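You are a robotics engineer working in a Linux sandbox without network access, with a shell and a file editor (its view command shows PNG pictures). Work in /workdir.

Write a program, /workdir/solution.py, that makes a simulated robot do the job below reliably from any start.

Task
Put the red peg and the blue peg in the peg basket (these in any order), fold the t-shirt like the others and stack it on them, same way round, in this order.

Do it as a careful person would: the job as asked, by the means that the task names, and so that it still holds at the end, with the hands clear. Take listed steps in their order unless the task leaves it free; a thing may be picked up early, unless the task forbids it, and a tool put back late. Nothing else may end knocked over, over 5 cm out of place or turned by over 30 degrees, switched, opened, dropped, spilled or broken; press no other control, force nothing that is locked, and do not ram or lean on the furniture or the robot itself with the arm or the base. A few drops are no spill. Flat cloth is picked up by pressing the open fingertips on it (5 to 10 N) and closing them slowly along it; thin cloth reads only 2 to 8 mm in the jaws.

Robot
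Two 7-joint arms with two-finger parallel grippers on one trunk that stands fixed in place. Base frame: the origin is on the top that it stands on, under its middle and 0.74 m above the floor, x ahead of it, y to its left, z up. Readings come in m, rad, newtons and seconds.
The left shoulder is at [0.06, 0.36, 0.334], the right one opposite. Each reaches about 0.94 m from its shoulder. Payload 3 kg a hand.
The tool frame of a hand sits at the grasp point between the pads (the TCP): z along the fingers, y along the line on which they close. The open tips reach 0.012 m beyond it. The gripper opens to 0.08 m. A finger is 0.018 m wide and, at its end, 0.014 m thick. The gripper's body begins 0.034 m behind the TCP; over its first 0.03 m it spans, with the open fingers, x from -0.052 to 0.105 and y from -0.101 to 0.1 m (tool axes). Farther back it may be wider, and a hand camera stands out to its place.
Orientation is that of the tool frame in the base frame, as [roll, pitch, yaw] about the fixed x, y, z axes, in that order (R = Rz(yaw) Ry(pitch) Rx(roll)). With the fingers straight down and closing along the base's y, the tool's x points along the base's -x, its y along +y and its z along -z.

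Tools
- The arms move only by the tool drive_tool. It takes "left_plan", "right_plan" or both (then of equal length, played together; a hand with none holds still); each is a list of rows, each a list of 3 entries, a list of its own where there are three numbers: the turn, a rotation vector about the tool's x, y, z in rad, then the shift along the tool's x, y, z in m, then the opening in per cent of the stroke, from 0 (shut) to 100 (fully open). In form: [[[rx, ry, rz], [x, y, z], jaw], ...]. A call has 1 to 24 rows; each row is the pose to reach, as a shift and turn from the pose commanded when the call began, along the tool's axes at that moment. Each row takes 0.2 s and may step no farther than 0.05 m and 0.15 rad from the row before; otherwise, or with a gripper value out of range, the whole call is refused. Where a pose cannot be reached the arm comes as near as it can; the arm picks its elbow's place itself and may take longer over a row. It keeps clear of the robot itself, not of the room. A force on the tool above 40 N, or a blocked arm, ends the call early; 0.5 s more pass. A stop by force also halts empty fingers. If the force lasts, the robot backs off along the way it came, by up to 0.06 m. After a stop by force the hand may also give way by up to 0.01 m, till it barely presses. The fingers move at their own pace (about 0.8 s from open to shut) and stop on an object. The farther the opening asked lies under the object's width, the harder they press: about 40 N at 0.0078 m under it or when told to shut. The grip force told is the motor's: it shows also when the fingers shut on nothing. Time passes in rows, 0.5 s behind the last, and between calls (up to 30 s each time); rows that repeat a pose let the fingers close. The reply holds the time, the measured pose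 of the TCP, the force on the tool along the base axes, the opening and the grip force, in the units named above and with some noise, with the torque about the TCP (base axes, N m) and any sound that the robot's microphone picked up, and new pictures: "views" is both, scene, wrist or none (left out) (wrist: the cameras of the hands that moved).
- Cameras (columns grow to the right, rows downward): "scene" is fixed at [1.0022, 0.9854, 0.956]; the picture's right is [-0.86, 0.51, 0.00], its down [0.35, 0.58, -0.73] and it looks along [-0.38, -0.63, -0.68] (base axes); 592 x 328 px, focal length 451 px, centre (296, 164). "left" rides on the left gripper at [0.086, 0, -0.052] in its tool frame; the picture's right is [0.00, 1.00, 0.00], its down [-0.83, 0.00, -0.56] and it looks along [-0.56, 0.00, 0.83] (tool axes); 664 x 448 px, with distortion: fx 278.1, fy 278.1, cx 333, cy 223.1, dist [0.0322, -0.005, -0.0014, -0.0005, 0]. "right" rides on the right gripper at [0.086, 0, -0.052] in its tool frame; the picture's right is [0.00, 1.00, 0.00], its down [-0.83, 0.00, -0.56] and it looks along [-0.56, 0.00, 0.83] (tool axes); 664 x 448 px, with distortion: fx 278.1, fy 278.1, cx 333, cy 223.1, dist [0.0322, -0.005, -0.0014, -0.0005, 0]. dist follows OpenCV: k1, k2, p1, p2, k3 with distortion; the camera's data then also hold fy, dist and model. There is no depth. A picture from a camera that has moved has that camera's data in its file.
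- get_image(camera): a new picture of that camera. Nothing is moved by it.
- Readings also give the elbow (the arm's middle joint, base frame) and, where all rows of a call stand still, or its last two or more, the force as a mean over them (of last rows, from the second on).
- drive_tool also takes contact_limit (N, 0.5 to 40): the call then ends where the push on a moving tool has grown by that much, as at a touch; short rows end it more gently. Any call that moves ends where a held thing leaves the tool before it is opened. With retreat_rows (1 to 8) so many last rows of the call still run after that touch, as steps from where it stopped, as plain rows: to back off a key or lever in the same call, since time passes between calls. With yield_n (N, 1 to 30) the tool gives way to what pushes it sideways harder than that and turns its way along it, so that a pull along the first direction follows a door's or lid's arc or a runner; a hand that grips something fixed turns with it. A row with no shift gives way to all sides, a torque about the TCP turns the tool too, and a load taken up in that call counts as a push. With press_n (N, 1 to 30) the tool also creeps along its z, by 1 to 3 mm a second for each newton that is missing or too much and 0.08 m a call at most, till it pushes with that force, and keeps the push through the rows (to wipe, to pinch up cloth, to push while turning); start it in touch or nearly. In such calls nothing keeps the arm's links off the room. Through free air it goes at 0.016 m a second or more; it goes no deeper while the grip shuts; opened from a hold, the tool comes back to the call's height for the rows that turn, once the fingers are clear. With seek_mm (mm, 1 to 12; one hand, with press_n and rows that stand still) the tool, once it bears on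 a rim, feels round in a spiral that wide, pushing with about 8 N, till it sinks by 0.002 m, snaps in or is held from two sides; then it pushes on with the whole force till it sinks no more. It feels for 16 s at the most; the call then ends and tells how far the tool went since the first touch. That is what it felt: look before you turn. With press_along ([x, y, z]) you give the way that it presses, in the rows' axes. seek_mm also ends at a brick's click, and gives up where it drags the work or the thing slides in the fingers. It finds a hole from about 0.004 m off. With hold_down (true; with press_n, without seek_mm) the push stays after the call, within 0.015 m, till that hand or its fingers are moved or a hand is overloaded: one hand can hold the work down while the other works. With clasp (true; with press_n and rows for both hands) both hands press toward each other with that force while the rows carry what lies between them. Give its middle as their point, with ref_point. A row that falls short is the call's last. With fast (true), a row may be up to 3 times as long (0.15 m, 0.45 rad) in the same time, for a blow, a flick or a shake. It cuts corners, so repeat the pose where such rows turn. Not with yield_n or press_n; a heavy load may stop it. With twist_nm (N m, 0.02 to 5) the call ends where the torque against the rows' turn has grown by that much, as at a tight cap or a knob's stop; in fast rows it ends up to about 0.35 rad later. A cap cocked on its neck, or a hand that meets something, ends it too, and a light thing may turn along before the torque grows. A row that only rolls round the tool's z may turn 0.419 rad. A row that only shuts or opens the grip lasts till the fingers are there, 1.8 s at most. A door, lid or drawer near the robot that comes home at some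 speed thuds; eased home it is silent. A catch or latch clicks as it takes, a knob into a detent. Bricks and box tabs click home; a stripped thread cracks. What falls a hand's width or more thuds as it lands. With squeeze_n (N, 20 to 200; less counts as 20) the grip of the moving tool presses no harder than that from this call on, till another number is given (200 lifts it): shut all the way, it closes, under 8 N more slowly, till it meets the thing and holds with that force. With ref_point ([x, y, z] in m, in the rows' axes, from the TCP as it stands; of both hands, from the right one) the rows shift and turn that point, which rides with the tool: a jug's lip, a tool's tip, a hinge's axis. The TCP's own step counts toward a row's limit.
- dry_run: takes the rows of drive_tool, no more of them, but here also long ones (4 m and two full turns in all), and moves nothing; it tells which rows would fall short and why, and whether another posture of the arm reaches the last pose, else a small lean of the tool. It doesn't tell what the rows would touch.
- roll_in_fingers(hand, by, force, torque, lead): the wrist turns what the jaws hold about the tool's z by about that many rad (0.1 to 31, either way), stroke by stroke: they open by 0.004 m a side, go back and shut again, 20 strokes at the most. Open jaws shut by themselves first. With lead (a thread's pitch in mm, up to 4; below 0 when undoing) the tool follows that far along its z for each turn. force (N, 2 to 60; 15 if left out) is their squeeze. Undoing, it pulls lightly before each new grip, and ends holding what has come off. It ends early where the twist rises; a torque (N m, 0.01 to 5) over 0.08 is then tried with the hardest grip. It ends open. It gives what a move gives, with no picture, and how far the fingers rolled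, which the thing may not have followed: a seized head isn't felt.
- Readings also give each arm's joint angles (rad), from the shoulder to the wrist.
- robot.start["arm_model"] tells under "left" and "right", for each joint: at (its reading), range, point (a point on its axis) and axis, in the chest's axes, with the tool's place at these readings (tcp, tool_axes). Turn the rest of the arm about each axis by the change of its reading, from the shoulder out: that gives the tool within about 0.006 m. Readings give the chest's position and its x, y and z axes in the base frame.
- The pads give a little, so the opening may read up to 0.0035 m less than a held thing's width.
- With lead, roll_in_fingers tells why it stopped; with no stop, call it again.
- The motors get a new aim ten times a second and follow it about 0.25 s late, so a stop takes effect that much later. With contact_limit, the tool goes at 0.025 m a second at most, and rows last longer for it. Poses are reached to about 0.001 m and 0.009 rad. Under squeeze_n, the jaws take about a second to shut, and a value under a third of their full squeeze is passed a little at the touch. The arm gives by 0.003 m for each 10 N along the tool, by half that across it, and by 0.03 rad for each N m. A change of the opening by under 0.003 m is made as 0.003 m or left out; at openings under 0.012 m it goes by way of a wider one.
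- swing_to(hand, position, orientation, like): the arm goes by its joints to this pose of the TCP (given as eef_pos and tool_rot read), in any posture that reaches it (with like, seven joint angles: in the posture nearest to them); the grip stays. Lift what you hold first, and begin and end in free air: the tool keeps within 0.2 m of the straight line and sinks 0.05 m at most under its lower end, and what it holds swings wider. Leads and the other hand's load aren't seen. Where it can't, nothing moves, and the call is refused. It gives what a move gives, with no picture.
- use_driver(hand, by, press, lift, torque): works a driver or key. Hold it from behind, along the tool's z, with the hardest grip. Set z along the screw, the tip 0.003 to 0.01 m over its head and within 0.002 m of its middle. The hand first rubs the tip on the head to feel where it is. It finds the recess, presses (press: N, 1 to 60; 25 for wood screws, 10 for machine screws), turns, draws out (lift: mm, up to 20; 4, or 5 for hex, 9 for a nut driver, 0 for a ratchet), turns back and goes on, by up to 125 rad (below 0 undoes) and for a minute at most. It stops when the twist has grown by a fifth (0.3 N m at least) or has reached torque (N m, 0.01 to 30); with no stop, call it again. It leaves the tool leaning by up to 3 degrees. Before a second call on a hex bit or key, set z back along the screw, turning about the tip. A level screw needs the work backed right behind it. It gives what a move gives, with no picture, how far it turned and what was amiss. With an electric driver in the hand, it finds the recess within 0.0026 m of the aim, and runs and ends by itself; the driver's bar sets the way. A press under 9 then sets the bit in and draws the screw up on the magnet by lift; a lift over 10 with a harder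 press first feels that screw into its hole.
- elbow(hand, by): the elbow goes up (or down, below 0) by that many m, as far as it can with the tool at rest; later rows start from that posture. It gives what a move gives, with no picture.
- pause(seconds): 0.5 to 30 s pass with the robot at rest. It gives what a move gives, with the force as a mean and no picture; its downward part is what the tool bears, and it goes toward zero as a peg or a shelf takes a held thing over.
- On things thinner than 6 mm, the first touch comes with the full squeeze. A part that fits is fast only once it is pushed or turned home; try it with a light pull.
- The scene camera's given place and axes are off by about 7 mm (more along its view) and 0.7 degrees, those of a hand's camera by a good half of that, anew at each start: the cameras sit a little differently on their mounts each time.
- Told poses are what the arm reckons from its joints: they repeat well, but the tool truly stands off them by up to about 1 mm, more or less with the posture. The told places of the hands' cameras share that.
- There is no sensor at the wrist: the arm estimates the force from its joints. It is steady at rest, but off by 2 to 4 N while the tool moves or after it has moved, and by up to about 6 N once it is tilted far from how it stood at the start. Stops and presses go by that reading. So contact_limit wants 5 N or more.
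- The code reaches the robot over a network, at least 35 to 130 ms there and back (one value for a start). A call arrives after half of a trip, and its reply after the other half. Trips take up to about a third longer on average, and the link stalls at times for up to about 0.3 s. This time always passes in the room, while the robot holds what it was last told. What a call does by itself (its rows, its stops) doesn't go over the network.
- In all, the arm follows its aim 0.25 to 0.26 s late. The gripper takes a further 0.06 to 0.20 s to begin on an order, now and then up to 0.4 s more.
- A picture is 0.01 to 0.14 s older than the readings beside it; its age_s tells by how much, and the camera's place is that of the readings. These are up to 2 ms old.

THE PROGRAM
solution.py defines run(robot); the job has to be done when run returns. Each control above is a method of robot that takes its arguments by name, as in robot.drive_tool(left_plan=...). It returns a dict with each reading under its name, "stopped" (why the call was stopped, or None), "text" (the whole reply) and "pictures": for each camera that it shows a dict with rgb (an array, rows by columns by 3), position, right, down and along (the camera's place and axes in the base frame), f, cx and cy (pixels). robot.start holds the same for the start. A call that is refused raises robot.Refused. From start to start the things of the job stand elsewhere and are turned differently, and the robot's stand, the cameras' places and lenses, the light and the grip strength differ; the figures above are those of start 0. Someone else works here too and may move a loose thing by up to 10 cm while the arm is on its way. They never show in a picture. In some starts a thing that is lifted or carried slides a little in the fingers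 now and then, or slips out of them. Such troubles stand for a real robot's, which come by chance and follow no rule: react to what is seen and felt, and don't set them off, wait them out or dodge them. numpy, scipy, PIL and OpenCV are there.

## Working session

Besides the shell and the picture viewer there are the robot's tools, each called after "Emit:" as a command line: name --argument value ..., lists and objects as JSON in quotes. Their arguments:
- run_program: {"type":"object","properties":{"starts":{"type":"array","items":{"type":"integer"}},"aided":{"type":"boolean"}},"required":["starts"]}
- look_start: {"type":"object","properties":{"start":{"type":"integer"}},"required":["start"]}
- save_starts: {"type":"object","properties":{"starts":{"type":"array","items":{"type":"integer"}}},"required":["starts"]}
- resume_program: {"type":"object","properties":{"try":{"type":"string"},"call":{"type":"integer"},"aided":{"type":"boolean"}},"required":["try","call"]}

Start 0 reads:
time_s: 0.0
left_eef_pos: [0.469, 0.4526, 0.3595]
left_tool_rot: [-3.141, 0.0, -3.141]
left_ft_force: [0.0, 0.0, 0.0]
left_moment: [0.0, 0.0, 0.0]
left_opening: 0.0799
left_finger_force: 0.1
left_joint angles: [-0.211, -0.412, -0.01, 2.426, -0.003, 1.127, -0.218]
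left_elbow: [0.0101, 0.3502, 0.6571]
right_eef_pos: [0.6589, -0.0682, 0.2907]
right_tool_rot: [-3.142, 0.002, 3.142]
right_ft_force: [0.0, 0.0, 0.0]
right_moment: [0.0, 0.0, 0.0]
right_opening: 0.0799
right_finger_force: 0.0
right_joint angles: [0.384, 0.394, 0.082, 1.639, -0.035, 1.11, 0.475]
right_elbow: [0.24, -0.2799, 0.5938]
chest position: [0.0001, -0.0001, 0.3341]
chest axes: [[1.0, 0.0, 0.0], [0.0, 1.0, 0.0], [0.0, 0.0, 1.0]]
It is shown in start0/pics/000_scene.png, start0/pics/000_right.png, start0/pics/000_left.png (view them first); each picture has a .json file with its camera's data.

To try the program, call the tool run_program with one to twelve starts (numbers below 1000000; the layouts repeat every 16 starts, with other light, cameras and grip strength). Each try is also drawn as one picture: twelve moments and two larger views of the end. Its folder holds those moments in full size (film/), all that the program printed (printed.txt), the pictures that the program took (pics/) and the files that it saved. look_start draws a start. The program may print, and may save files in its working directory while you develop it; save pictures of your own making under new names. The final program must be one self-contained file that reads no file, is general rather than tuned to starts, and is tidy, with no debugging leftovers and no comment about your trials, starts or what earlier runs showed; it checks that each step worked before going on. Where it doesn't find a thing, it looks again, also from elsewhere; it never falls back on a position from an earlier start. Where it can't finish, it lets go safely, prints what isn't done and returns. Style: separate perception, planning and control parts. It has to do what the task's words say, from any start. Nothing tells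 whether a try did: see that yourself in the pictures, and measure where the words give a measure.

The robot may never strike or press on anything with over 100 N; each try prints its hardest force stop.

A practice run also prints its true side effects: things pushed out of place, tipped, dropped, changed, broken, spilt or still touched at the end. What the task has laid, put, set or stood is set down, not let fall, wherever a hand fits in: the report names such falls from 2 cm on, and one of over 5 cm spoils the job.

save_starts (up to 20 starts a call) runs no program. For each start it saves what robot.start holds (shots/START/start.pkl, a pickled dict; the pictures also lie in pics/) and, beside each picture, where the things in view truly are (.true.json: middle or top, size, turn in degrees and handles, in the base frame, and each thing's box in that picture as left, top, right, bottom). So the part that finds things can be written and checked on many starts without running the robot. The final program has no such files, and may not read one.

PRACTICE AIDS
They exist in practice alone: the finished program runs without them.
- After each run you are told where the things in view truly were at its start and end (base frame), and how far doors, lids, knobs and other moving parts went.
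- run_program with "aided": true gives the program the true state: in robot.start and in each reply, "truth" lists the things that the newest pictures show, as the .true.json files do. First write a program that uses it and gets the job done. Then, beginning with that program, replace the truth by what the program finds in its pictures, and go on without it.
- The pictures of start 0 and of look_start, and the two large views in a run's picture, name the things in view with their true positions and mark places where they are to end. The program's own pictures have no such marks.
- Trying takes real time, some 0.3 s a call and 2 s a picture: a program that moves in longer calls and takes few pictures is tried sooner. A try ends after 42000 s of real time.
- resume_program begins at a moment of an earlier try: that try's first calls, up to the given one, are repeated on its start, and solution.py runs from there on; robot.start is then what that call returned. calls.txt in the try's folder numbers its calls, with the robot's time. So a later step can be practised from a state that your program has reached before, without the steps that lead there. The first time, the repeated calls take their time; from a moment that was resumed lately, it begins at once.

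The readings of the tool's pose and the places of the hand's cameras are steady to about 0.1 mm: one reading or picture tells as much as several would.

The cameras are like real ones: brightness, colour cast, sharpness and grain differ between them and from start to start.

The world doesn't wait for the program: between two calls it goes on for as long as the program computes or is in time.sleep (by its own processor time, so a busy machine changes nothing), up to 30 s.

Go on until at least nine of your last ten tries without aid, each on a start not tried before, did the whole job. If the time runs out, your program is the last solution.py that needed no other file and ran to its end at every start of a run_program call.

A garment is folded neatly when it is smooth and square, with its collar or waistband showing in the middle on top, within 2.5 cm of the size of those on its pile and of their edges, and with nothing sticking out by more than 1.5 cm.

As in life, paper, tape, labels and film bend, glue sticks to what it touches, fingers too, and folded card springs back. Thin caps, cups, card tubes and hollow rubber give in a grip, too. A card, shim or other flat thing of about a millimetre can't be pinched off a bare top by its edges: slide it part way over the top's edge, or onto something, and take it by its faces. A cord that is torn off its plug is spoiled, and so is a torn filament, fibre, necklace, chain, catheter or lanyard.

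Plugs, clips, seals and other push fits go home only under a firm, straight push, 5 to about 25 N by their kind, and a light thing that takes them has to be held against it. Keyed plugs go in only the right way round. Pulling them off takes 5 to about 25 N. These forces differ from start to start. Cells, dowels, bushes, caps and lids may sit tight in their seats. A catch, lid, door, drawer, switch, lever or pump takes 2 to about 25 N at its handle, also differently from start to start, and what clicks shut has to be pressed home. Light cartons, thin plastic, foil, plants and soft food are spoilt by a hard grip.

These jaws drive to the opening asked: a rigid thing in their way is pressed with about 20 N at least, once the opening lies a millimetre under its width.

```bash
cd /workdir; ls -laR . | head -50; cat start0/pics/*.json
```

```text
.:
total 16
drwxr-xr-x  4 agent agent 4096 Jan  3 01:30 .
drwxr-xr-x 22 root  root  4096 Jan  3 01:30 ..
drwxr-xr-x  2 agent agent 4096 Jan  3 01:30 pics
drwxr-xr-x  3 agent agent 4096 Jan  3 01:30 start0

./pics:
total 8
drwxr-xr-x 2 agent agent 4096 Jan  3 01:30 .
drwxr-xr-x 4 agent agent 4096 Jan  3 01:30 ..

./start0:
total 12
drwxr-xr-x 3 agent agent 4096 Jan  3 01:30 .
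drwxr-xr-x 4 agent agent 4096 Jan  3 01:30 ..
drwxr-xr-x 2 agent agent 4096 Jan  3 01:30 pics

./start0/pics:
total 996
drwxr-xr-x 2 agent agent   4096 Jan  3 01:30 .
drwxr-xr-x 3 agent agent   4096 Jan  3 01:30 ..
-rw-r--r-- 1 agent agent    273 Jan  1  1970 000_left.json
-rw-r--r-- 1 agent agent 396749 Jan  1  1970 000_left.png
-rw-r--r-- 1 agent agent    275 Jan  1  1970 000_right.json
-rw-r--r-- 1 agent agent 336043 Jan  1  1970 000_right.png
-rw-r--r-- 1 agent agent    197 Jan  1  1970 000_scene.json
-rw-r--r-- 1 agent agent 262137 Jan  1  1970 000_scene.png
{"position": [0.3832, 0.4514, 0.4104], "right": [-0.0016, 1.0, 0.0005], "down": [0.8269, 0.001, 0.5623], "along": [0.5623, 0.0013, -0.8269], "f": 278.1, "cx": 333.0, "cy": 223.1, "fy": 278.1, "dist": [0.0322, -0.005, -0.0014, -0.0005, 0], "model": "radial", "age_s": 0.028}{"position": [0.5718, -0.067, 0.3416], "right": [-0.0005, 1.0, 0.0013], "down": [0.8265, -0.0004, 0.5629], "along": [0.5629, 0.0014, -0.8265], "f": 278.1, "cx": 333.0, "cy": 223.1, "fy": 278.1, "dist": [0.0322, -0.005, -0.0014, -0.0005, 0], "model": "radial", "age_s": 0.046}{"position": [1.0022, 0.9854, 0.956], "right": [-0.8588, 0.5122, 0.0], "down": [0.3479, 0.5834, -0.7339], "along": [-0.3759, -0.6303, -0.6793], "f": 450.6, "cx": 296.0, "cy": 164.0, "age_s": 0.063}
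```

View /workdir/start0/pics/000_scene.png

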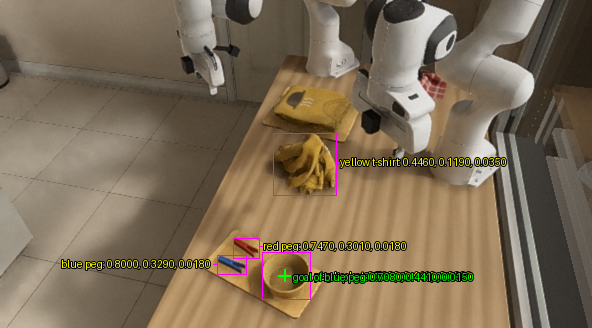

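View /workdir/start0/pics/000_right.png

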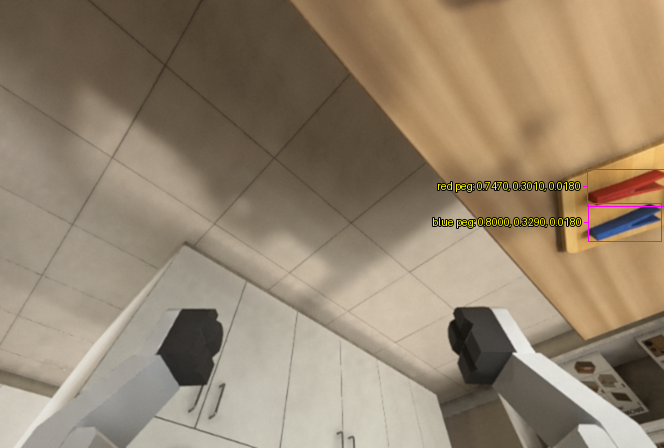

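View /workdir/start0/pics/000_left.png

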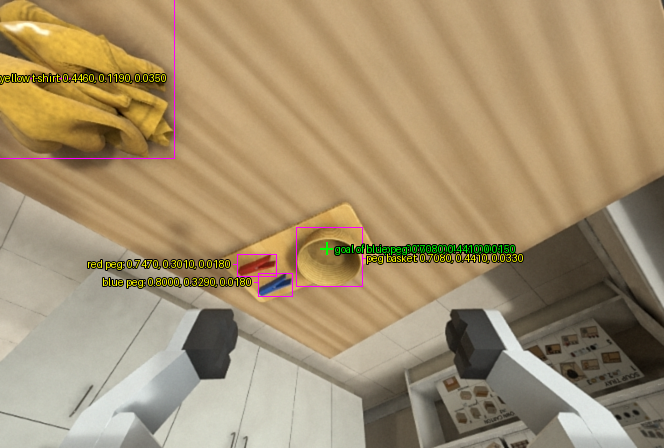

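Emit:
save_starts --starts '[0,1,2,3,4,5,6,7,8,9,10,11,12,13,14,15]'

```text
shots/0: start.pkl, pics/000_scene.true.json, pics/000_right.true.json, pics/000_left.true.json
shots/1: start.pkl, pics/000_scene.true.json, pics/000_right.true.json, pics/000_left.true.json
shots/2: start.pkl, pics/000_scene.true.json, pics/000_right.true.json, pics/000_left.true.json
shots/3: start.pkl, pics/000_scene.true.json, pics/000_right.true.json, pics/000_left.true.json
shots/4: start.pkl, pics/000_scene.true.json, pics/000_right.true.json, pics/000_left.true.json
shots/5: start.pkl, pics/000_scene.true.json, pics/000_right.true.json, pics/000_left.true.json
shots/6: start.pkl, pics/000_scene.true.json, pics/000_right.true.json, pics/000_left.true.json
shots/7: start.pkl, pics/000_scene.true.json, pics/000_right.true.json, pics/000_left.true.json
shots/8: start.pkl, pics/000_scene.true.json, pics/000_right.true.json, pics/000_left.true.json
shots/9: start.pkl, pics/000_scene.true.json, pics/000_right.true.json, pics/000_left.true.json
shots/10: start.pkl, pics/000_scene.true.json, pics/000_right.true.json, pics/000_left.true.json
shots/11: start.pkl, pics/000_scene.true.json, pics/000_right.true.json, pics/000_left.true.json
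shots/12: start.pkl, pics/000_scene.true.json, pics/000_right.true.json, pics/000_left.true.json
shots/13: start.pkl, pics/000_scene.true.json, pics/000_right.true.json, pics/000_left.true.json
shots/14: start.pkl, pics/000_scene.true.json, pics/000_right.true.json, pics/000_left.true.json
shots/15: start.pkl, pics/000_scene.true.json, pics/000_right.true.json, pics/000_left.true.json
```

```bash
cd /workdir; ls -R shots | head -40; nproc; free -g; python3 -c "import numpy,scipy,cv2,PIL,sys;print(sys.version,numpy.__version__,scipy.__version__,cv2.__version__,PIL.__version__)"; pip list 2>/dev/null; which gcc g++ cc clang
```

```text
shots:
0
1
10
11
12
13
14
15
2
3
4
5
6
7
8
9

shots/0:
pics
start.pkl

shots/0/pics:
000_left.json
000_left.png
000_left.true.json
000_right.json
000_right.png
000_right.true.json
000_scene.json
000_scene.png
000_scene.true.json

shots/1:
pics
start.pkl

shots/1/pics:
000_left.json
000_left.png
2
               total        used        free      shared  buff/cache   available
Mem:               3           0           3           0           0           3
Swap:              0           0           0
3.13.15 (main, Aug  5 2026, 12:25:43) [GCC 15.3.0] 2.3.5 1.16.1 4.12.0 12.3.0which: no gcc in (/usr/local/sbin:/usr/local/bin:/usr/sbin:/usr/bin:/sbin:/bin)
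which: no g++ in (/usr/local/sbin:/usr/local/bin:/usr/sbin:/usr/bin:/sbin:/bin)
which: no cc in (/usr/local/sbin:/usr/local/bin:/usr/sbin:/usr/bin:/sbin:/bin)
which: no clang in (/usr/local/sbin:/usr/local/bin:/usr/sbin:/usr/bin:/sbin:/bin)
```

```bash
cd /workdir; for i in 0 1 2; do cat shots/$i/pics/000_scene.true.json; echo; done; python3 -c "
import pickle
s=pickle.load(open('shots/0/start.pkl','rb'))
for k,v in s.items():
    if k=='pictures':
        for c,p in v.items(): print(c,{a:(b if a!='rgb' else b.shape) for a,b in p.items()})
    else: print(k,v)
"
mkdir -p view; python3 -c "
from PIL import Image
for g in range(2):
    ims=[Image.open(f'shots/{i}/pics/000_scene.png') for i in range(g*8,g*8+8)]
    print([i.size for i in ims])
    W=Image.new('RGB',(640*2,360*4))
    for k,i in enumerate(ims): W.paste(i,((k%2)*640,(k//2)*360))
    W.save(f'view/scenes{g}.png')
"
```

```text
{"time_s": 0.0, "things": [{"name": "red peg", "centre": [0.747, 0.301, 0.018], "size": [0.021, 0.072, 0.016], "yaw": 23.0, "tilt": 0, "foot_top_z": [0.01, 0.026], "box": [233, 238, 259, 258]}, {"name": "peg basket", "top": [0.708, 0.441, 0.015], "size": [0.064, 0.064], "yaw": -152.0}, {"name": "blue peg", "centre": [0.8, 0.329, 0.018], "size": [0.021, 0.072, 0.016], "yaw": 32.0, "tilt": 0, "foot_top_z": [0.01, 0.026], "box": [217, 255, 246, 274]}, {"name": "yellow t-shirt", "centre": [0.446, 0.119, 0.035], "corners": [[0.475, -0.005, 0.004], [0.537, 0.17, 0.006], [0.424, 0.235, 0.01], [0.359, 0.087, 0.01]], "top_z": 0.128, "own_corners": [[0.5, 0.059, 0.002], [0.434, 0.1, 0.001], [0.504, 0.201, 0.001], [0.438, 0.025, 0.003]], "lies_open": 0.17, "neck": [0.419, 0.221, 0.002], "box": [273, 133, 336, 195]}, {"name": "peg basket", "centre": [0.708, 0.441, 0.033], "size": [0.114, 0.114, 0.046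], "yaw": -152.0, "tilt": 0, "foot_top_z": [0.01, 0.056], "box": [262, 252, 310, 299]}]}
{"time_s": 0.0, "things": [{"name": "red peg", "centre": [0.77, 0.308, 0.018], "size": [0.021, 0.072, 0.016], "yaw": 51.0, "tilt": 0, "foot_top_z": [0.01, 0.026], "box": [221, 254, 257, 271]}, {"name": "peg basket", "top": [0.67, 0.414, 0.015], "size": [0.064, 0.064], "yaw": -125.0}, {"name": "blue peg", "centre": [0.804, 0.357, 0.018], "size": [0.021, 0.072, 0.016], "yaw": 60.0, "tilt": 0, "foot_top_z": [0.01, 0.026], "box": [224, 276, 263, 298]}, {"name": "yellow t-shirt", "centre": [0.473, 0.121, 0.035], "corners": [[0.496, 0.006, 0.01], [0.56, 0.154, 0.01], [0.444, 0.246, 0.004], [0.382, 0.07, 0.006]], "top_z": 0.128, "own_corners": [[0.419, 0.181, 0.002], [0.486, 0.141, 0.001], [0.415, 0.04, 0.001], [0.482, 0.216, 0.003]], "lies_open": 0.17, "neck": [0.5, 0.019, 0.002], "box": [237, 128, 312, 190]}, {"name": "peg basket", "centre": [0.67, 0.414, 0.033], "size": [0.114, 0.114, 0.046], "yaw": -125.0, "tilt": 0, "foot_top_z": [0.01, 0.056], "box": [282, 227, 339, 281]}]}
{"time_s": 0.0, "things": [{"name": "red peg", "centre": [0.81, 0.317, 0.018], "size": [0.021, 0.072, 0.016], "yaw": 45.0, "tilt": 0, "foot_top_z": [0.01, 0.026], "box": [202, 262, 235, 274]}, {"name": "peg basket", "top": [0.721, 0.433, 0.015], "size": [0.064, 0.064], "yaw": -130.0}, {"name": "blue peg", "centre": [0.849, 0.363, 0.018], "size": [0.021, 0.072, 0.016], "yaw": 54.0, "tilt": 0, "foot_top_z": [0.01, 0.026], "box": [196, 284, 231, 297]}, {"name": "yellow t-shirt", "centre": [0.473, 0.121, 0.035], "corners": [[0.496, 0.006, 0.01], [0.56, 0.154, 0.01], [0.444, 0.245, 0.004], [0.382, 0.07, 0.006]], "top_z": 0.128, "own_corners": [[0.419, 0.181, 0.002], [0.486, 0.141, 0.001], [0.415, 0.04, 0.001], [0.482, 0.215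, 0.003]], "lies_open": 0.17, "neck": [0.5, 0.019, 0.002], "box": [251, 128, 316, 187]}, {"name": "peg basket", "centre": [0.721, 0.433, 0.033], "size": [0.114, 0.114, 0.046], "yaw": -130.0, "tilt": 0, "foot_top_z": [0.01, 0.056], "box": [253, 247, 306, 300]}]}
stopped None
text time_s: 0.0
left_eef_pos: [0.469, 0.4526, 0.3595]
left_tool_rot: [-3.141, 0.0, -3.141]
left_ft_force: [0.0, 0.0, 0.0]
left_moment: [0.0, 0.0, 0.0]
left_opening: 0.0799
left_finger_force: 0.1
left_joint angles: [-0.211, -0.412, -0.01, 2.426, -0.003, 1.127, -0.218]
left_elbow: [0.0101, 0.3502, 0.6571]
right_eef_pos: [0.6589, -0.0682, 0.2907]
right_tool_rot: [-3.142, 0.002, 3.142]
right_ft_force: [0.0, 0.0, 0.0]
right_moment: [0.0, 0.0, 0.0]
right_opening: 0.0799
right_finger_force: 0.0
right_joint angles: [0.384, 0.394, 0.082, 1.639, -0.035, 1.11, 0.475]
right_elbow: [0.24, -0.2799, 0.5938]
chest position: [0.0001, -0.0001, 0.3341]
chest axes: [[1.0, 0.0, 0.0], [0.0, 1.0, 0.0], [0.0, 0.0, 1.0]]
time_s 0.0
left_eef_pos [0.469, 0.4526, 0.3595]
left_tool_rot [-3.141, 0.0, -3.141]
left_ft_force [0.0, 0.0, 0.0]
left_moment [0.0, 0.0, 0.0]
left_opening 0.0799
left_finger_force 0.1
left_joint angles [-0.211, -0.412, -0.01, 2.426, -0.003, 1.127, -0.218]
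left_elbow [0.0101, 0.3502, 0.6571]
right_eef_pos [0.6589, -0.0682, 0.2907]
right_tool_rot [-3.142, 0.002, 3.142]
right_ft_force [0.0, 0.0, 0.0]
right_moment [0.0, 0.0, 0.0]
right_opening 0.0799
right_finger_force 0.0
right_joint angles [0.384, 0.394, 0.082, 1.639, -0.035, 1.11, 0.475]
right_elbow [0.24, -0.2799, 0.5938]
chest position [0.0001, -0.0001, 0.3341]
chest axes [[1.0, 0.0, 0.0], [0.0, 1.0, 0.0], [0.0, 0.0, 1.0]]
scene {'position': array([1.0022, 0.9854, 0.956 ]), 'right': array([-0.8588,  0.5122,  0.    ]), 'down': array([ 0.3479,  0.5834, -0.7339]), 'along': array([-0.3759, -0.6303, -0.6793]), 'f': 450.6, 'cx': 296.0, 'cy': 164.0, 'age_s': 0.063, 'rgb': (328, 592, 3)}
right {'position': array([ 0.5718, -0.067 ,  0.3416]), 'right': array([-5.0e-04,  1.0e+00,  1.3e-03]), 'down': array([ 8.265e-01, -4.000e-04,  5.629e-01]), 'along': array([ 0.5629,  0.0014, -0.8265]), 'f': 278.1, 'cx': 333.0, 'cy': 223.1, 'fy': 278.1, 'dist': array([ 0.0322, -0.005 , -0.0014, -0.0005,  0.    ]), 'model': 'radial', 'age_s': 0.046, 'rgb': (448, 664, 3)}
left {'position': array([0.3832, 0.4514, 0.4104]), 'right': array([-1.6e-03,  1.0e+00,  5.0e-04]), 'down': array([0.8269, 0.001 , 0.5623]), 'along': array([ 0.5623,  0.0013, -0.8269]), 'f': 278.1, 'cx': 333.0, 'cy': 223.1, 'fy': 278.1, 'dist': array([ 0.0322, -0.005 , -0.0014, -0.0005,  0.    ]), 'model': 'radial', 'age_s': 0.028, 'rgb': (448, 664, 3)}
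arm_model {'left': {'at': [-0.21084, -0.41242, -0.01047, 2.42636, -0.00436, 1.12783, -0.21817], 'range': [[-2.86234, 2.86234], [-1.72788, 1.72788], [-2.86234, 2.86234], [0.10472, 3.03687], [-2.86234, 2.86234], [-0.57596, 3.12414], [-3.64774, 2.07694]], 'point': [[0.06, 0.36, 0.0], [0.06, 0.36, 0.0], [-0.0639, 0.3335, 0.2895], [0.0099, 0.3501, 0.3226], [0.383, 0.4334, 0.2325], [0.383, 0.4334, 0.2325], [0.4689, 0.4524, 0.1255]], 'axis': [[0.0, 0.0, -1.0], [-0.2093, 0.9779, 0.0], [0.392, 0.0839, -0.9161], [-0.2186, 0.9758, -0.0042], [-0.882, -0.1958, 0.4287], [-0.2168, 0.9762, -0.0002], [0.0, 0.0002, 1.0]], 'slides': [False, False, False, False, False, False, False], 'tcp': [0.4689, 0.4524, 0.0255], 'tool_axes': [[-1.0, -0.0003, 0.0], [-0.0003, 1.0, -0.0002], [0.0, -0.0002, -1.0]]}, 'right': {'at': [0.3831, 0.3941, 0.08221, 1.63869, -0.03526, 1.10916, 0.47543], 'range': [[-2.86234, 2.86234], [-1.72788, 1.72788], [-2.86234, 2.86234], [0.10472, 3.03687], [-2.86234, 2.86234], [-0.57596, 3.12414], [-3.64774, 2.07694]], 'point': [[0.06, -0.36, 0.0], [0.06, -0.36, 0.0], [0.1725, -0.3146, 0.2918], [0.2404, -0.28, 0.2602], [0.5803, -0.1085, 0.1635], [0.5803, -0.1085, 0.1635], [0.6587, -0.0683, 0.0565]], 'axis': [[0.0, 0.0, 1.0], [-0.3739, 0.9275, 0.0], [0.3561, 0.1436, 0.9233], [-0.4429, 0.896, 0.0315], [0.7967, 0.4095, -0.4444], [-0.4572, 0.8894, -0.0001], [0.001, 0.0004, -1.0]], 'slides': [False, False, False, False, False, False, False], 'tcp': [0.6588, -0.0682, -0.0435], 'tool_axes': [[-1.0, 0.0006, -0.001], [0.0006, 1.0, 0.0004], [0.001, 0.0004, -1.0]]}}
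[(592, 328), (592, 328), (592, 328), (592, 328), (592, 328), (592, 328), (592, 328), (592, 328)]
[(592, 328), (592, 328), (592, 328), (592, 328), (592, 328), (592, 328), (592, 328), (592, 328)]
```

View /workdir/view/scenes0.png

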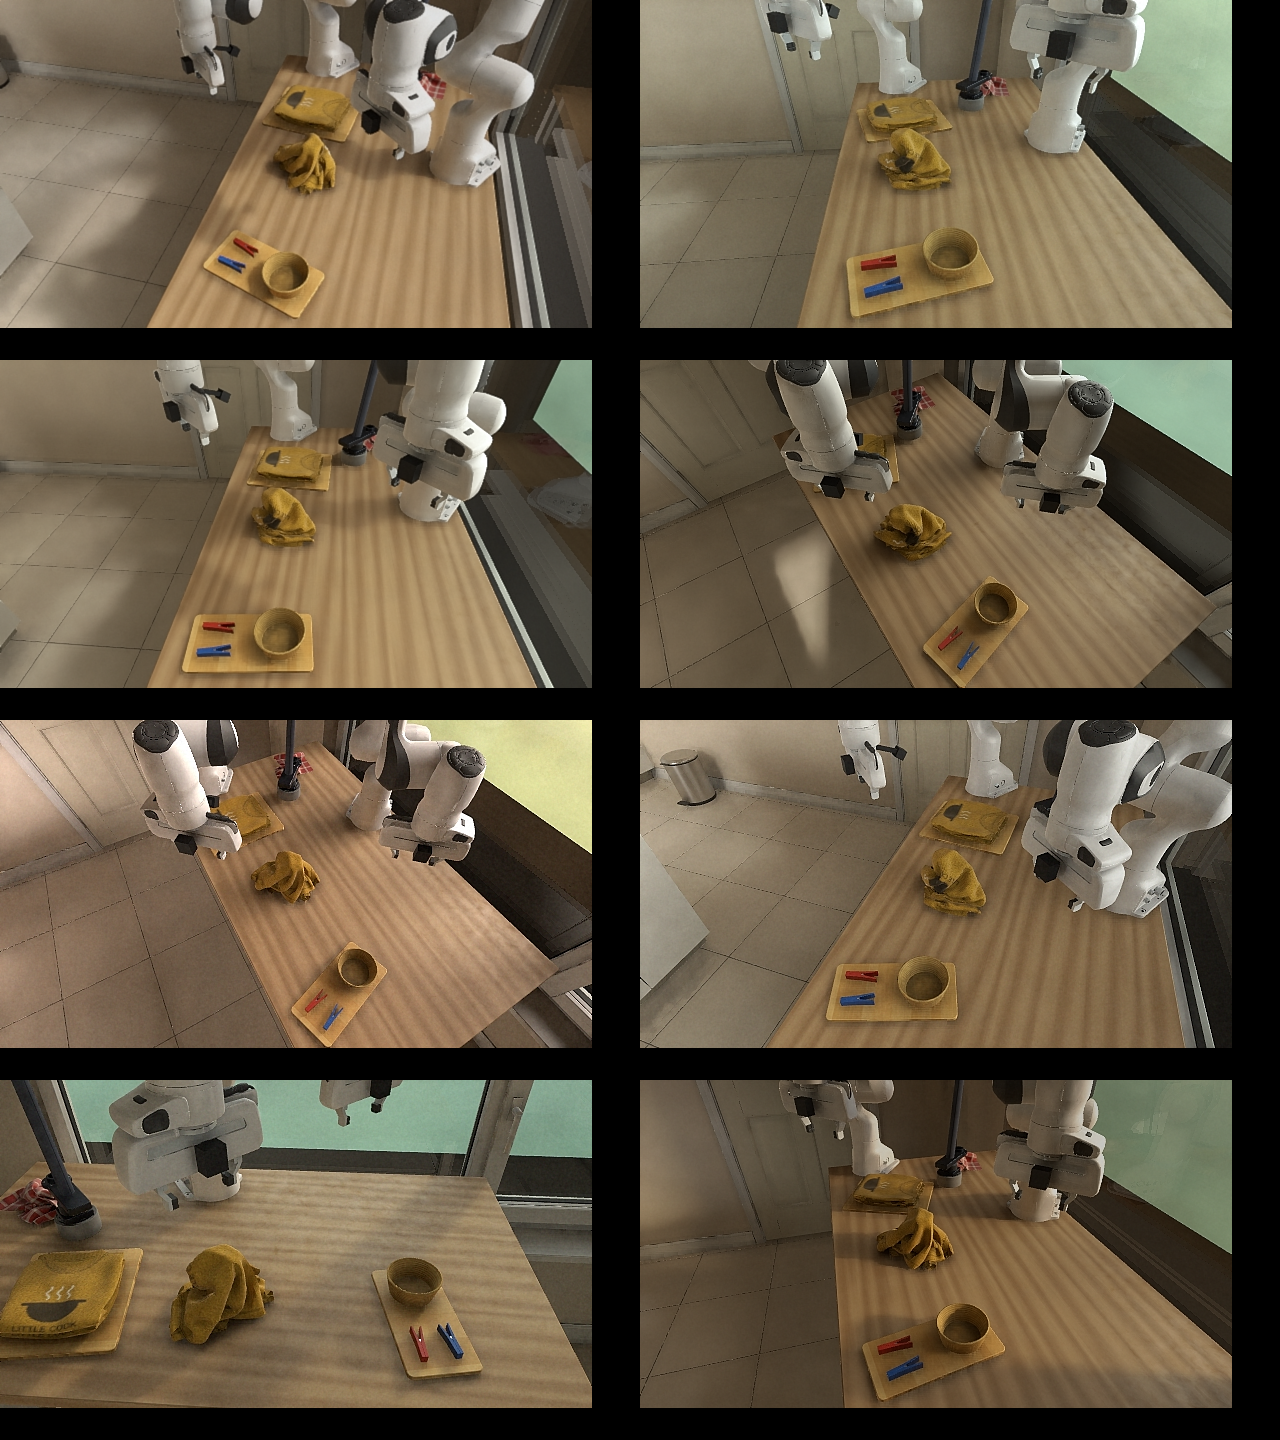

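View /workdir/view/scenes1.png

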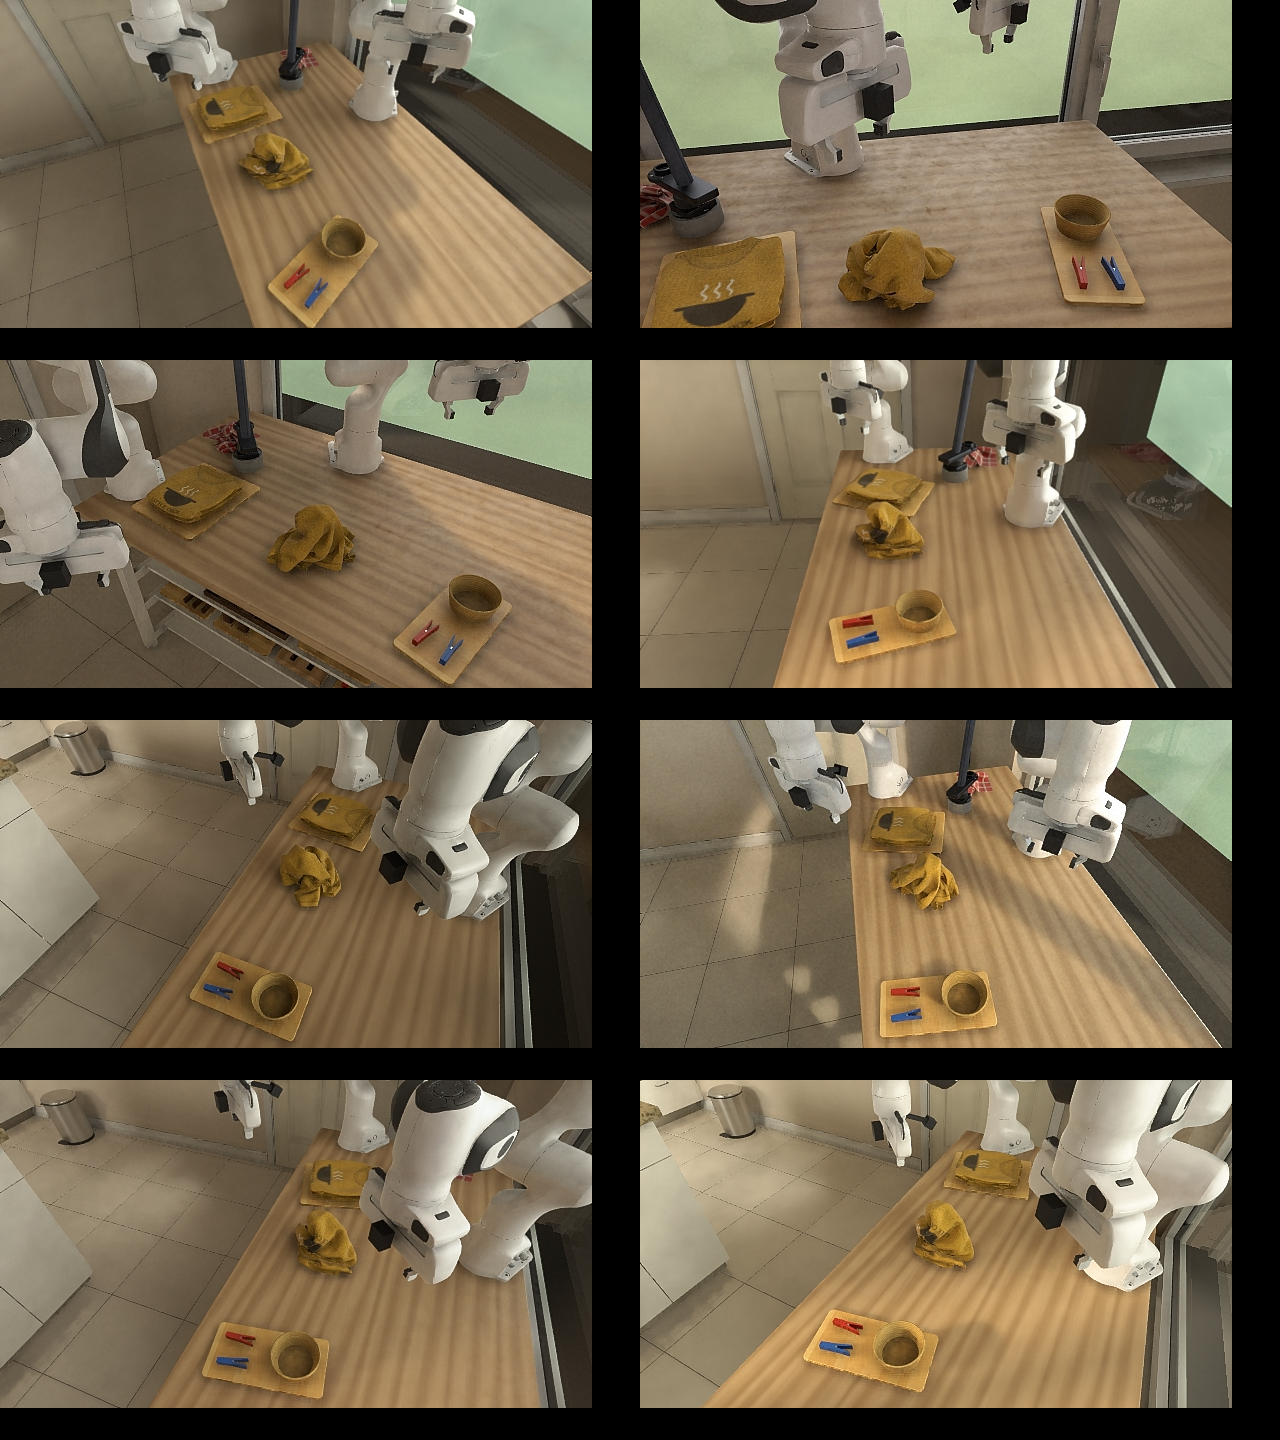

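```bash
cd /workdir; python3 -c "
import json,pickle
for i in range(16):
    seen={}
    for c in ['scene','left','right']:
        for t in json.load(open(f'shots/{i}/pics/000_{c}.true.json'))['things']:
            seen[t['name']+('T' if 'top' in t else '')]=t
    s=pickle.load(open(f'shots/{i}/start.pkl','rb'))
    print(i, s['left_eef_pos'], s['right_eef_pos'], s['pictures']['scene']['position'], s['pictures']['scene']['f'], s['pictures']['left']['f'],s['pictures']['right']['f'])
    for k,t in seen.items():
        if k.endswith('T'): continue
        t=dict(t); t.pop('box',None); t.pop('name'); t.pop('tilt',None); t.pop('foot_top_z',None)
        print('   ',k,t)
"
python3 -c "
from PIL import Image
for g in range(2):
    W=Image.new('RGB',(443*4,299*4))
    for k,i in enumerate(range(g*8,g*8+8)):
      for j,c in enumerate(['left','right']):
        W.paste(Image.open(f'shots/{i}/pics/000_{c}.png').resize((443,299)),(((k%2)*2+j)*443,(k//2)*299))
    W.save(f'view/hands{g}.png')
"
```

```text
0 [0.469, 0.4526, 0.3595] [0.6589, -0.0682, 0.2907] [1.0022 0.9854 0.956 ] 450.6 278.1 278.1
    red peg {'centre': [0.747, 0.301, 0.018], 'size': [0.021, 0.072, 0.016], 'yaw': 23.0}
    blue peg {'centre': [0.8, 0.329, 0.018], 'size': [0.021, 0.072, 0.016], 'yaw': 32.0}
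    yellow t-shirt {'centre': [0.446, 0.119, 0.035], 'corners': [[0.475, -0.005, 0.004], [0.537, 0.17, 0.006], [0.424, 0.235, 0.01], [0.359, 0.087, 0.01]], 'top_z': 0.128, 'own_corners': [[0.5, 0.059, 0.002], [0.434, 0.1, 0.001], [0.504, 0.201, 0.001], [0.438, 0.025, 0.003]], 'lies_open': 0.17, 'neck': [0.419, 0.221, 0.002]}
    peg basket {'centre': [0.708, 0.441, 0.033], 'size': [0.114, 0.114, 0.046], 'yaw': -152.0}
1 [0.4841, 0.5007, 0.3759] [0.6455, -0.032, 0.3601] [1.0551 0.6888 0.5835] 346.3 278.1 278.1
    red peg {'centre': [0.77, 0.308, 0.018], 'size': [0.021, 0.072, 0.016], 'yaw': 51.0}
    blue peg {'centre': [0.804, 0.357, 0.018], 'size': [0.021, 0.072, 0.016], 'yaw': 60.0}
    yellow t-shirt {'centre': [0.473, 0.121, 0.035], 'corners': [[0.496, 0.006, 0.01], [0.56, 0.154, 0.01], [0.444, 0.246, 0.004], [0.382, 0.07, 0.006]], 'top_z': 0.128, 'own_corners': [[0.419, 0.181, 0.002], [0.486, 0.141, 0.001], [0.415, 0.04, 0.001], [0.482, 0.216, 0.003]], 'lies_open': 0.17, 'neck': [0.5, 0.019, 0.002]}
    peg basket {'centre': [0.67, 0.414, 0.033], 'size': [0.114, 0.114, 0.046], 'yaw': -125.0}
2 [0.4392, 0.5083, 0.3313] [0.6409, 0.0158, 0.335] [0.9441 0.7579 0.7044] 334.4 278.1 278.1
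    red peg {'centre': [0.81, 0.317, 0.018], 'size': [0.021, 0.072, 0.016], 'yaw': 45.0}
    blue peg {'centre': [0.849, 0.363, 0.018], 'size': [0.021, 0.072, 0.016], 'yaw': 54.0}
    yellow t-shirt {'centre': [0.473, 0.121, 0.035], 'corners': [[0.496, 0.006, 0.01], [0.56, 0.154, 0.01], [0.444, 0.245, 0.004], [0.382, 0.07, 0.006]], 'top_z': 0.128, 'own_corners': [[0.419, 0.181, 0.002], [0.486, 0.141, 0.001], [0.415, 0.04, 0.001], [0.482, 0.215, 0.003]], 'lies_open': 0.17, 'neck': [0.5, 0.019, 0.002]}
    peg basket {'centre': [0.721, 0.433, 0.033], 'size': [0.114, 0.114, 0.046], 'yaw': -130.0}
3 [0.502, 0.4532, 0.2771] [0.5895, 0.0342, 0.3335] [0.9818 0.3015 0.8585] 320.0 278.1 278.1
    red peg {'centre': [0.767, 0.295, 0.018], 'size': [0.021, 0.072, 0.016], 'yaw': 53.0}
    blue peg {'centre': [0.8, 0.346, 0.018], 'size': [0.021, 0.072, 0.016], 'yaw': 62.0}
    yellow t-shirt {'centre': [0.473, 0.121, 0.035], 'corners': [[0.496, 0.006, 0.01], [0.56, 0.154, 0.01], [0.444, 0.246, 0.004], [0.382, 0.07, 0.006]], 'top_z': 0.128, 'own_corners': [[0.419, 0.181, 0.002], [0.486, 0.141, 0.001], [0.415, 0.04, 0.001], [0.482, 0.216, 0.003]], 'lies_open': 0.17, 'neck': [0.5, 0.019, 0.002]}
    peg basket {'centre': [0.663, 0.398, 0.033], 'size': [0.114, 0.114, 0.046], 'yaw': -123.0}
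    peg board {'centre': [0.72, 0.361, 0.005], 'size': [0.14, 0.28, 0.01], 'yaw': 57.0}
4 [0.4745, 0.4761, 0.2866] [0.6414, -0.0209, 0.3504] [1.0208 0.3051 0.8904] 300.6 278.1 278.1
    red peg {'centre': [0.826, 0.315, 0.018], 'size': [0.021, 0.072, 0.016], 'yaw': 58.0}
    blue peg {'centre': [0.854, 0.368, 0.018], 'size': [0.021, 0.072, 0.016], 'yaw': 67.0}
    yellow t-shirt {'centre': [0.446, 0.119, 0.035], 'corners': [[0.475, -0.005, 0.004], [0.537, 0.17, 0.006], [0.424, 0.235, 0.01], [0.359, 0.087, 0.01]], 'top_z': 0.128, 'own_corners': [[0.5, 0.059, 0.002], [0.434, 0.1, 0.001], [0.504, 0.201, 0.001], [0.438, 0.025, 0.003]], 'lies_open': 0.17, 'neck': [0.419, 0.221, 0.002]}
    peg basket {'centre': [0.713, 0.407, 0.033], 'size': [0.114, 0.114, 0.046], 'yaw': -118.0}
    peg board {'centre': [0.773, 0.376, 0.005], 'size': [0.14, 0.28, 0.01], 'yaw': 62.0}
5 [0.43, 0.4497, 0.2725] [0.6229, -0.0508, 0.2912] [0.8361 0.7663 0.7173] 350.5 278.1 278.1
    red peg {'centre': [0.794, 0.296, 0.018], 'size': [0.021, 0.072, 0.016], 'yaw': 59.0}
    blue peg {'centre': [0.82, 0.35, 0.018], 'size': [0.021, 0.072, 0.016], 'yaw': 68.0}
    yellow t-shirt {'centre': [0.473, 0.121, 0.035], 'corners': [[0.496, 0.006, 0.01], [0.56, 0.154, 0.01], [0.444, 0.246, 0.004], [0.382, 0.07, 0.006]], 'top_z': 0.128, 'own_corners': [[0.419, 0.181, 0.002], [0.486, 0.141, 0.001], [0.415, 0.04, 0.001], [0.482, 0.216, 0.003]], 'lies_open': 0.17, 'neck': [0.5, 0.019, 0.002]}
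    peg basket {'centre': [0.679, 0.386, 0.033], 'size': [0.114, 0.114, 0.046], 'yaw': -116.0}
    peg board {'centre': [0.74, 0.356, 0.005], 'size': [0.14, 0.28, 0.01], 'yaw': 64.0}
6 [0.4882, 0.461, 0.3339] [0.5544, 0.0594, 0.3582] [ 1.0366 -0.1951  0.6951] 450.6 278.1 278.1
    red peg {'centre': [0.792, 0.333, 0.018], 'size': [0.021, 0.072, 0.016], 'yaw': 51.0}
    blue peg {'centre': [0.826, 0.383, 0.018], 'size': [0.021, 0.072, 0.016], 'yaw': 60.0}
    yellow t-shirt {'centre': [0.446, 0.119, 0.035], 'corners': [[0.475, -0.005, 0.004], [0.537, 0.17, 0.006], [0.424, 0.235, 0.01], [0.359, 0.087, 0.01]], 'top_z': 0.128, 'own_corners': [[0.5, 0.059, 0.002], [0.434, 0.1, 0.001], [0.504, 0.201, 0.001], [0.438, 0.025, 0.003]], 'lies_open': 0.17, 'neck': [0.419, 0.221, 0.002]}
    peg basket {'centre': [0.691, 0.44, 0.033], 'size': [0.114, 0.114, 0.046], 'yaw': -125.0}
    peg board {'centre': [0.747, 0.401, 0.005], 'size': [0.14, 0.28, 0.01], 'yaw': 55.0}
7 [0.4954, 0.4579, 0.2822] [0.5445, -0.0676, 0.3517] [1.1208 0.5632 0.6028] 340.5 278.1 278.1
    red peg {'centre': [0.778, 0.276, 0.018], 'size': [0.021, 0.072, 0.016], 'yaw': 49.0}
    blue peg {'centre': [0.814, 0.325, 0.018], 'size': [0.021, 0.072, 0.016], 'yaw': 58.0}
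    yellow t-shirt {'centre': [0.446, 0.119, 0.035], 'corners': [[0.475, -0.005, 0.004], [0.537, 0.17, 0.006], [0.424, 0.235, 0.01], [0.359, 0.087, 0.01]], 'top_z': 0.128, 'own_corners': [[0.5, 0.059, 0.002], [0.434, 0.1, 0.001], [0.504, 0.201, 0.001], [0.438, 0.025, 0.003]], 'lies_open': 0.17, 'neck': [0.419, 0.221, 0.002]}
    peg basket {'centre': [0.681, 0.386, 0.033], 'size': [0.114, 0.114, 0.046], 'yaw': -127.0}
    peg board {'centre': [0.735, 0.345, 0.005], 'size': [0.14, 0.28, 0.01], 'yaw': 53.0}
8 [0.4077, 0.4502, 0.3766] [0.5907, -0.046, 0.3591] [1.1016 0.4287 0.7584] 317.7 278.1 278.1
    red peg {'centre': [0.795, 0.317, 0.018], 'size': [0.021, 0.072, 0.016], 'yaw': 64.0}
    blue peg {'centre': [0.818, 0.373, 0.018], 'size': [0.021, 0.072, 0.016], 'yaw': 73.0}
    yellow t-shirt {'centre': [0.473, 0.121, 0.035], 'corners': [[0.496, 0.006, 0.01], [0.56, 0.154, 0.01], [0.444, 0.246, 0.004], [0.382, 0.07, 0.006]], 'top_z': 0.128, 'own_corners': [[0.419, 0.181, 0.002], [0.486, 0.141, 0.001], [0.415, 0.04, 0.001], [0.482, 0.216, 0.003]], 'lies_open': 0.17, 'neck': [0.5, 0.019, 0.002]}
    peg basket {'centre': [0.674, 0.398, 0.033], 'size': [0.114, 0.114, 0.046], 'yaw': -112.0}
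9 [0.4479, 0.5031, 0.3501] [0.4844, 0.026, 0.334] [ 0.874  -0.3642  0.604 ] 450.6 278.1 278.1
    red peg {'centre': [0.746, 0.296, 0.018], 'size': [0.021, 0.072, 0.016], 'yaw': 27.0}
    blue peg {'centre': [0.797, 0.327, 0.018], 'size': [0.021, 0.072, 0.016], 'yaw': 36.0}
    yellow t-shirt {'centre': [0.458, 0.105, 0.037], 'corners': [[0.528, 0.036, 0.066], [0.531, 0.207, 0.01], [0.381, 0.179, 0.003], [0.402, 0.021, 0.014]], 'top_z': 0.119, 'own_corners': [[0.419, 0.048, 0.002], [0.429, 0.1, 0.002], [0.529, 0.189, 0.001], [0.493, 0.05, 0.005]], 'lies_open': 0.17, 'neck': [0.487, 0.124, 0.058]}
    folded yellow t-shirt {'centre': [0.231, -0.098, 0.02], 'size': [0.215, 0.244, 0.021], 'yaw': 50.0}
    peg basket {'centre': [0.696, 0.433, 0.033], 'size': [0.114, 0.114, 0.046], 'yaw': -148.0}
    shirt board {'centre': [0.24, -0.098, 0.005], 'size': [0.25, 0.3, 0.01], 'yaw': 51.0}
10 [0.4737, 0.4508, 0.3739] [0.6943, -0.3609, 0.2412] [ 1.2685 -0.0877  0.8013] 443.2 278.1 278.1
    red peg {'centre': [0.763, 0.289, 0.018], 'size': [0.021, 0.072, 0.016], 'yaw': 29.0}
    blue peg {'centre': [0.813, 0.323, 0.018], 'size': [0.021, 0.072, 0.016], 'yaw': 38.0}
    yellow t-shirt {'centre': [0.446, 0.119, 0.035], 'corners': [[0.475, -0.005, 0.004], [0.537, 0.17, 0.006], [0.424, 0.235, 0.01], [0.359, 0.087, 0.01]], 'top_z': 0.128, 'own_corners': [[0.5, 0.059, 0.002], [0.434, 0.1, 0.001], [0.504, 0.201, 0.001], [0.438, 0.025, 0.003]], 'lies_open': 0.17, 'neck': [0.419, 0.221, 0.002]}
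    peg basket {'centre': [0.708, 0.425, 0.033], 'size': [0.114, 0.114, 0.046], 'yaw': -146.0}
11 [0.4363, 0.5356, 0.3757] [0.4845, 0.0288, 0.3534] [1.2156 0.9712 0.7911] 450.6 278.1 278.1
    red peg {'centre': [0.762, 0.329, 0.018], 'size': [0.021, 0.072, 0.016], 'yaw': 55.0}
    blue peg {'centre': [0.793, 0.381, 0.018], 'size': [0.021, 0.072, 0.016], 'yaw': 64.0}
    yellow t-shirt {'centre': [0.473, 0.121, 0.035], 'corners': [[0.496, 0.006, 0.01], [0.56, 0.154, 0.01], [0.444, 0.245, 0.004], [0.382, 0.07, 0.006]], 'top_z': 0.128, 'own_corners': [[0.419, 0.181, 0.002], [0.486, 0.141, 0.001], [0.415, 0.04, 0.001], [0.482, 0.215, 0.003]], 'lies_open': 0.17, 'neck': [0.5, 0.019, 0.002]}
    folded yellow t-shirt {'centre': [0.266, -0.101, 0.02], 'size': [0.215, 0.244, 0.021], 'yaw': 22.0}
    peg basket {'centre': [0.654, 0.427, 0.033], 'size': [0.114, 0.114, 0.046], 'yaw': -120.0}
    shirt board {'centre': [0.27, -0.103, 0.005], 'size': [0.25, 0.3, 0.01], 'yaw': 23.0}
12 [0.4655, 0.4844, 0.3765] [0.6062, -0.0005, 0.3102] [0.7781 0.743  0.796 ] 323.0 278.1 278.1
    red peg {'centre': [0.786, 0.327, 0.018], 'size': [0.021, 0.072, 0.016], 'yaw': 41.0}
    blue peg {'centre': [0.828, 0.37, 0.018], 'size': [0.021, 0.072, 0.016], 'yaw': 50.0}
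    yellow t-shirt {'centre': [0.458, 0.105, 0.037], 'corners': [[0.528, 0.037, 0.066], [0.531, 0.207, 0.01], [0.381, 0.179, 0.003], [0.402, 0.021, 0.014]], 'top_z': 0.119, 'own_corners': [[0.419, 0.048, 0.002], [0.429, 0.101, 0.002], [0.529, 0.189, 0.001], [0.493, 0.05, 0.005]], 'lies_open': 0.17, 'neck': [0.487, 0.124, 0.058]}
    peg basket {'centre': [0.705, 0.448, 0.033], 'size': [0.114, 0.114, 0.046], 'yaw': -134.0}
13 [0.4801, 0.4699, 0.3431] [0.6099, -0.0673, 0.3274] [1.0051 0.5188 0.7884] 313.9 278.1 278.1
    red peg {'centre': [0.781, 0.283, 0.018], 'size': [0.021, 0.072, 0.016], 'yaw': 33.0}
    blue peg {'centre': [0.828, 0.32, 0.018], 'size': [0.021, 0.072, 0.016], 'yaw': 42.0}
    yellow t-shirt {'centre': [0.446, 0.119, 0.035], 'corners': [[0.475, -0.005, 0.004], [0.537, 0.17, 0.006], [0.424, 0.235, 0.01], [0.359, 0.087, 0.01]], 'top_z': 0.128, 'own_corners': [[0.5, 0.059, 0.002], [0.434, 0.1, 0.001], [0.504, 0.201, 0.001], [0.438, 0.025, 0.003]], 'lies_open': 0.17, 'neck': [0.419, 0.221, 0.002]}
    peg basket {'centre': [0.717, 0.414, 0.033], 'size': [0.114, 0.114, 0.046], 'yaw': -142.0}
14 [0.5155, 0.4301, 0.3247] [0.6265, -0.0568, 0.3596] [0.8313 0.7073 0.7728] 331.1 278.1 278.1
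    red peg {'centre': [0.799, 0.308, 0.018], 'size': [0.021, 0.072, 0.016], 'yaw': 50.0}
    blue peg {'centre': [0.834, 0.357, 0.018], 'size': [0.021, 0.072, 0.016], 'yaw': 59.0}
    yellow t-shirt {'centre': [0.473, 0.121, 0.035], 'corners': [[0.496, 0.006, 0.01], [0.56, 0.154, 0.01], [0.444, 0.246, 0.004], [0.382, 0.07, 0.006]], 'top_z': 0.128, 'own_corners': [[0.419, 0.181, 0.002], [0.486, 0.141, 0.001], [0.415, 0.04, 0.001], [0.482, 0.216, 0.003]], 'lies_open': 0.17, 'neck': [0.5, 0.019, 0.002]}
    peg basket {'centre': [0.701, 0.416, 0.033], 'size': [0.114, 0.114, 0.046], 'yaw': -126.0}
    peg board {'centre': [0.756, 0.377, 0.005], 'size': [0.14, 0.28, 0.01], 'yaw': 54.0}
15 [0.4279, 0.5421, 0.3765] [0.5741, 0.0304, 0.2718] [0.7446 0.8583 0.7449] 357.1 278.1 278.1
    red peg {'centre': [0.784, 0.344, 0.018], 'size': [0.021, 0.072, 0.016], 'yaw': 52.0}
    blue peg {'centre': [0.818, 0.394, 0.018], 'size': [0.021, 0.072, 0.016], 'yaw': 61.0}
    yellow t-shirt {'centre': [0.473, 0.121, 0.035], 'corners': [[0.496, 0.006, 0.01], [0.56, 0.154, 0.01], [0.444, 0.246, 0.004], [0.382, 0.07, 0.006]], 'top_z': 0.128, 'own_corners': [[0.419, 0.181, 0.002], [0.486, 0.141, 0.001], [0.415, 0.04, 0.001], [0.482, 0.216, 0.003]], 'lies_open': 0.17, 'neck': [0.5, 0.019, 0.002]}
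    peg basket {'centre': [0.682, 0.448, 0.033], 'size': [0.114, 0.114, 0.046], 'yaw': -124.0}
```

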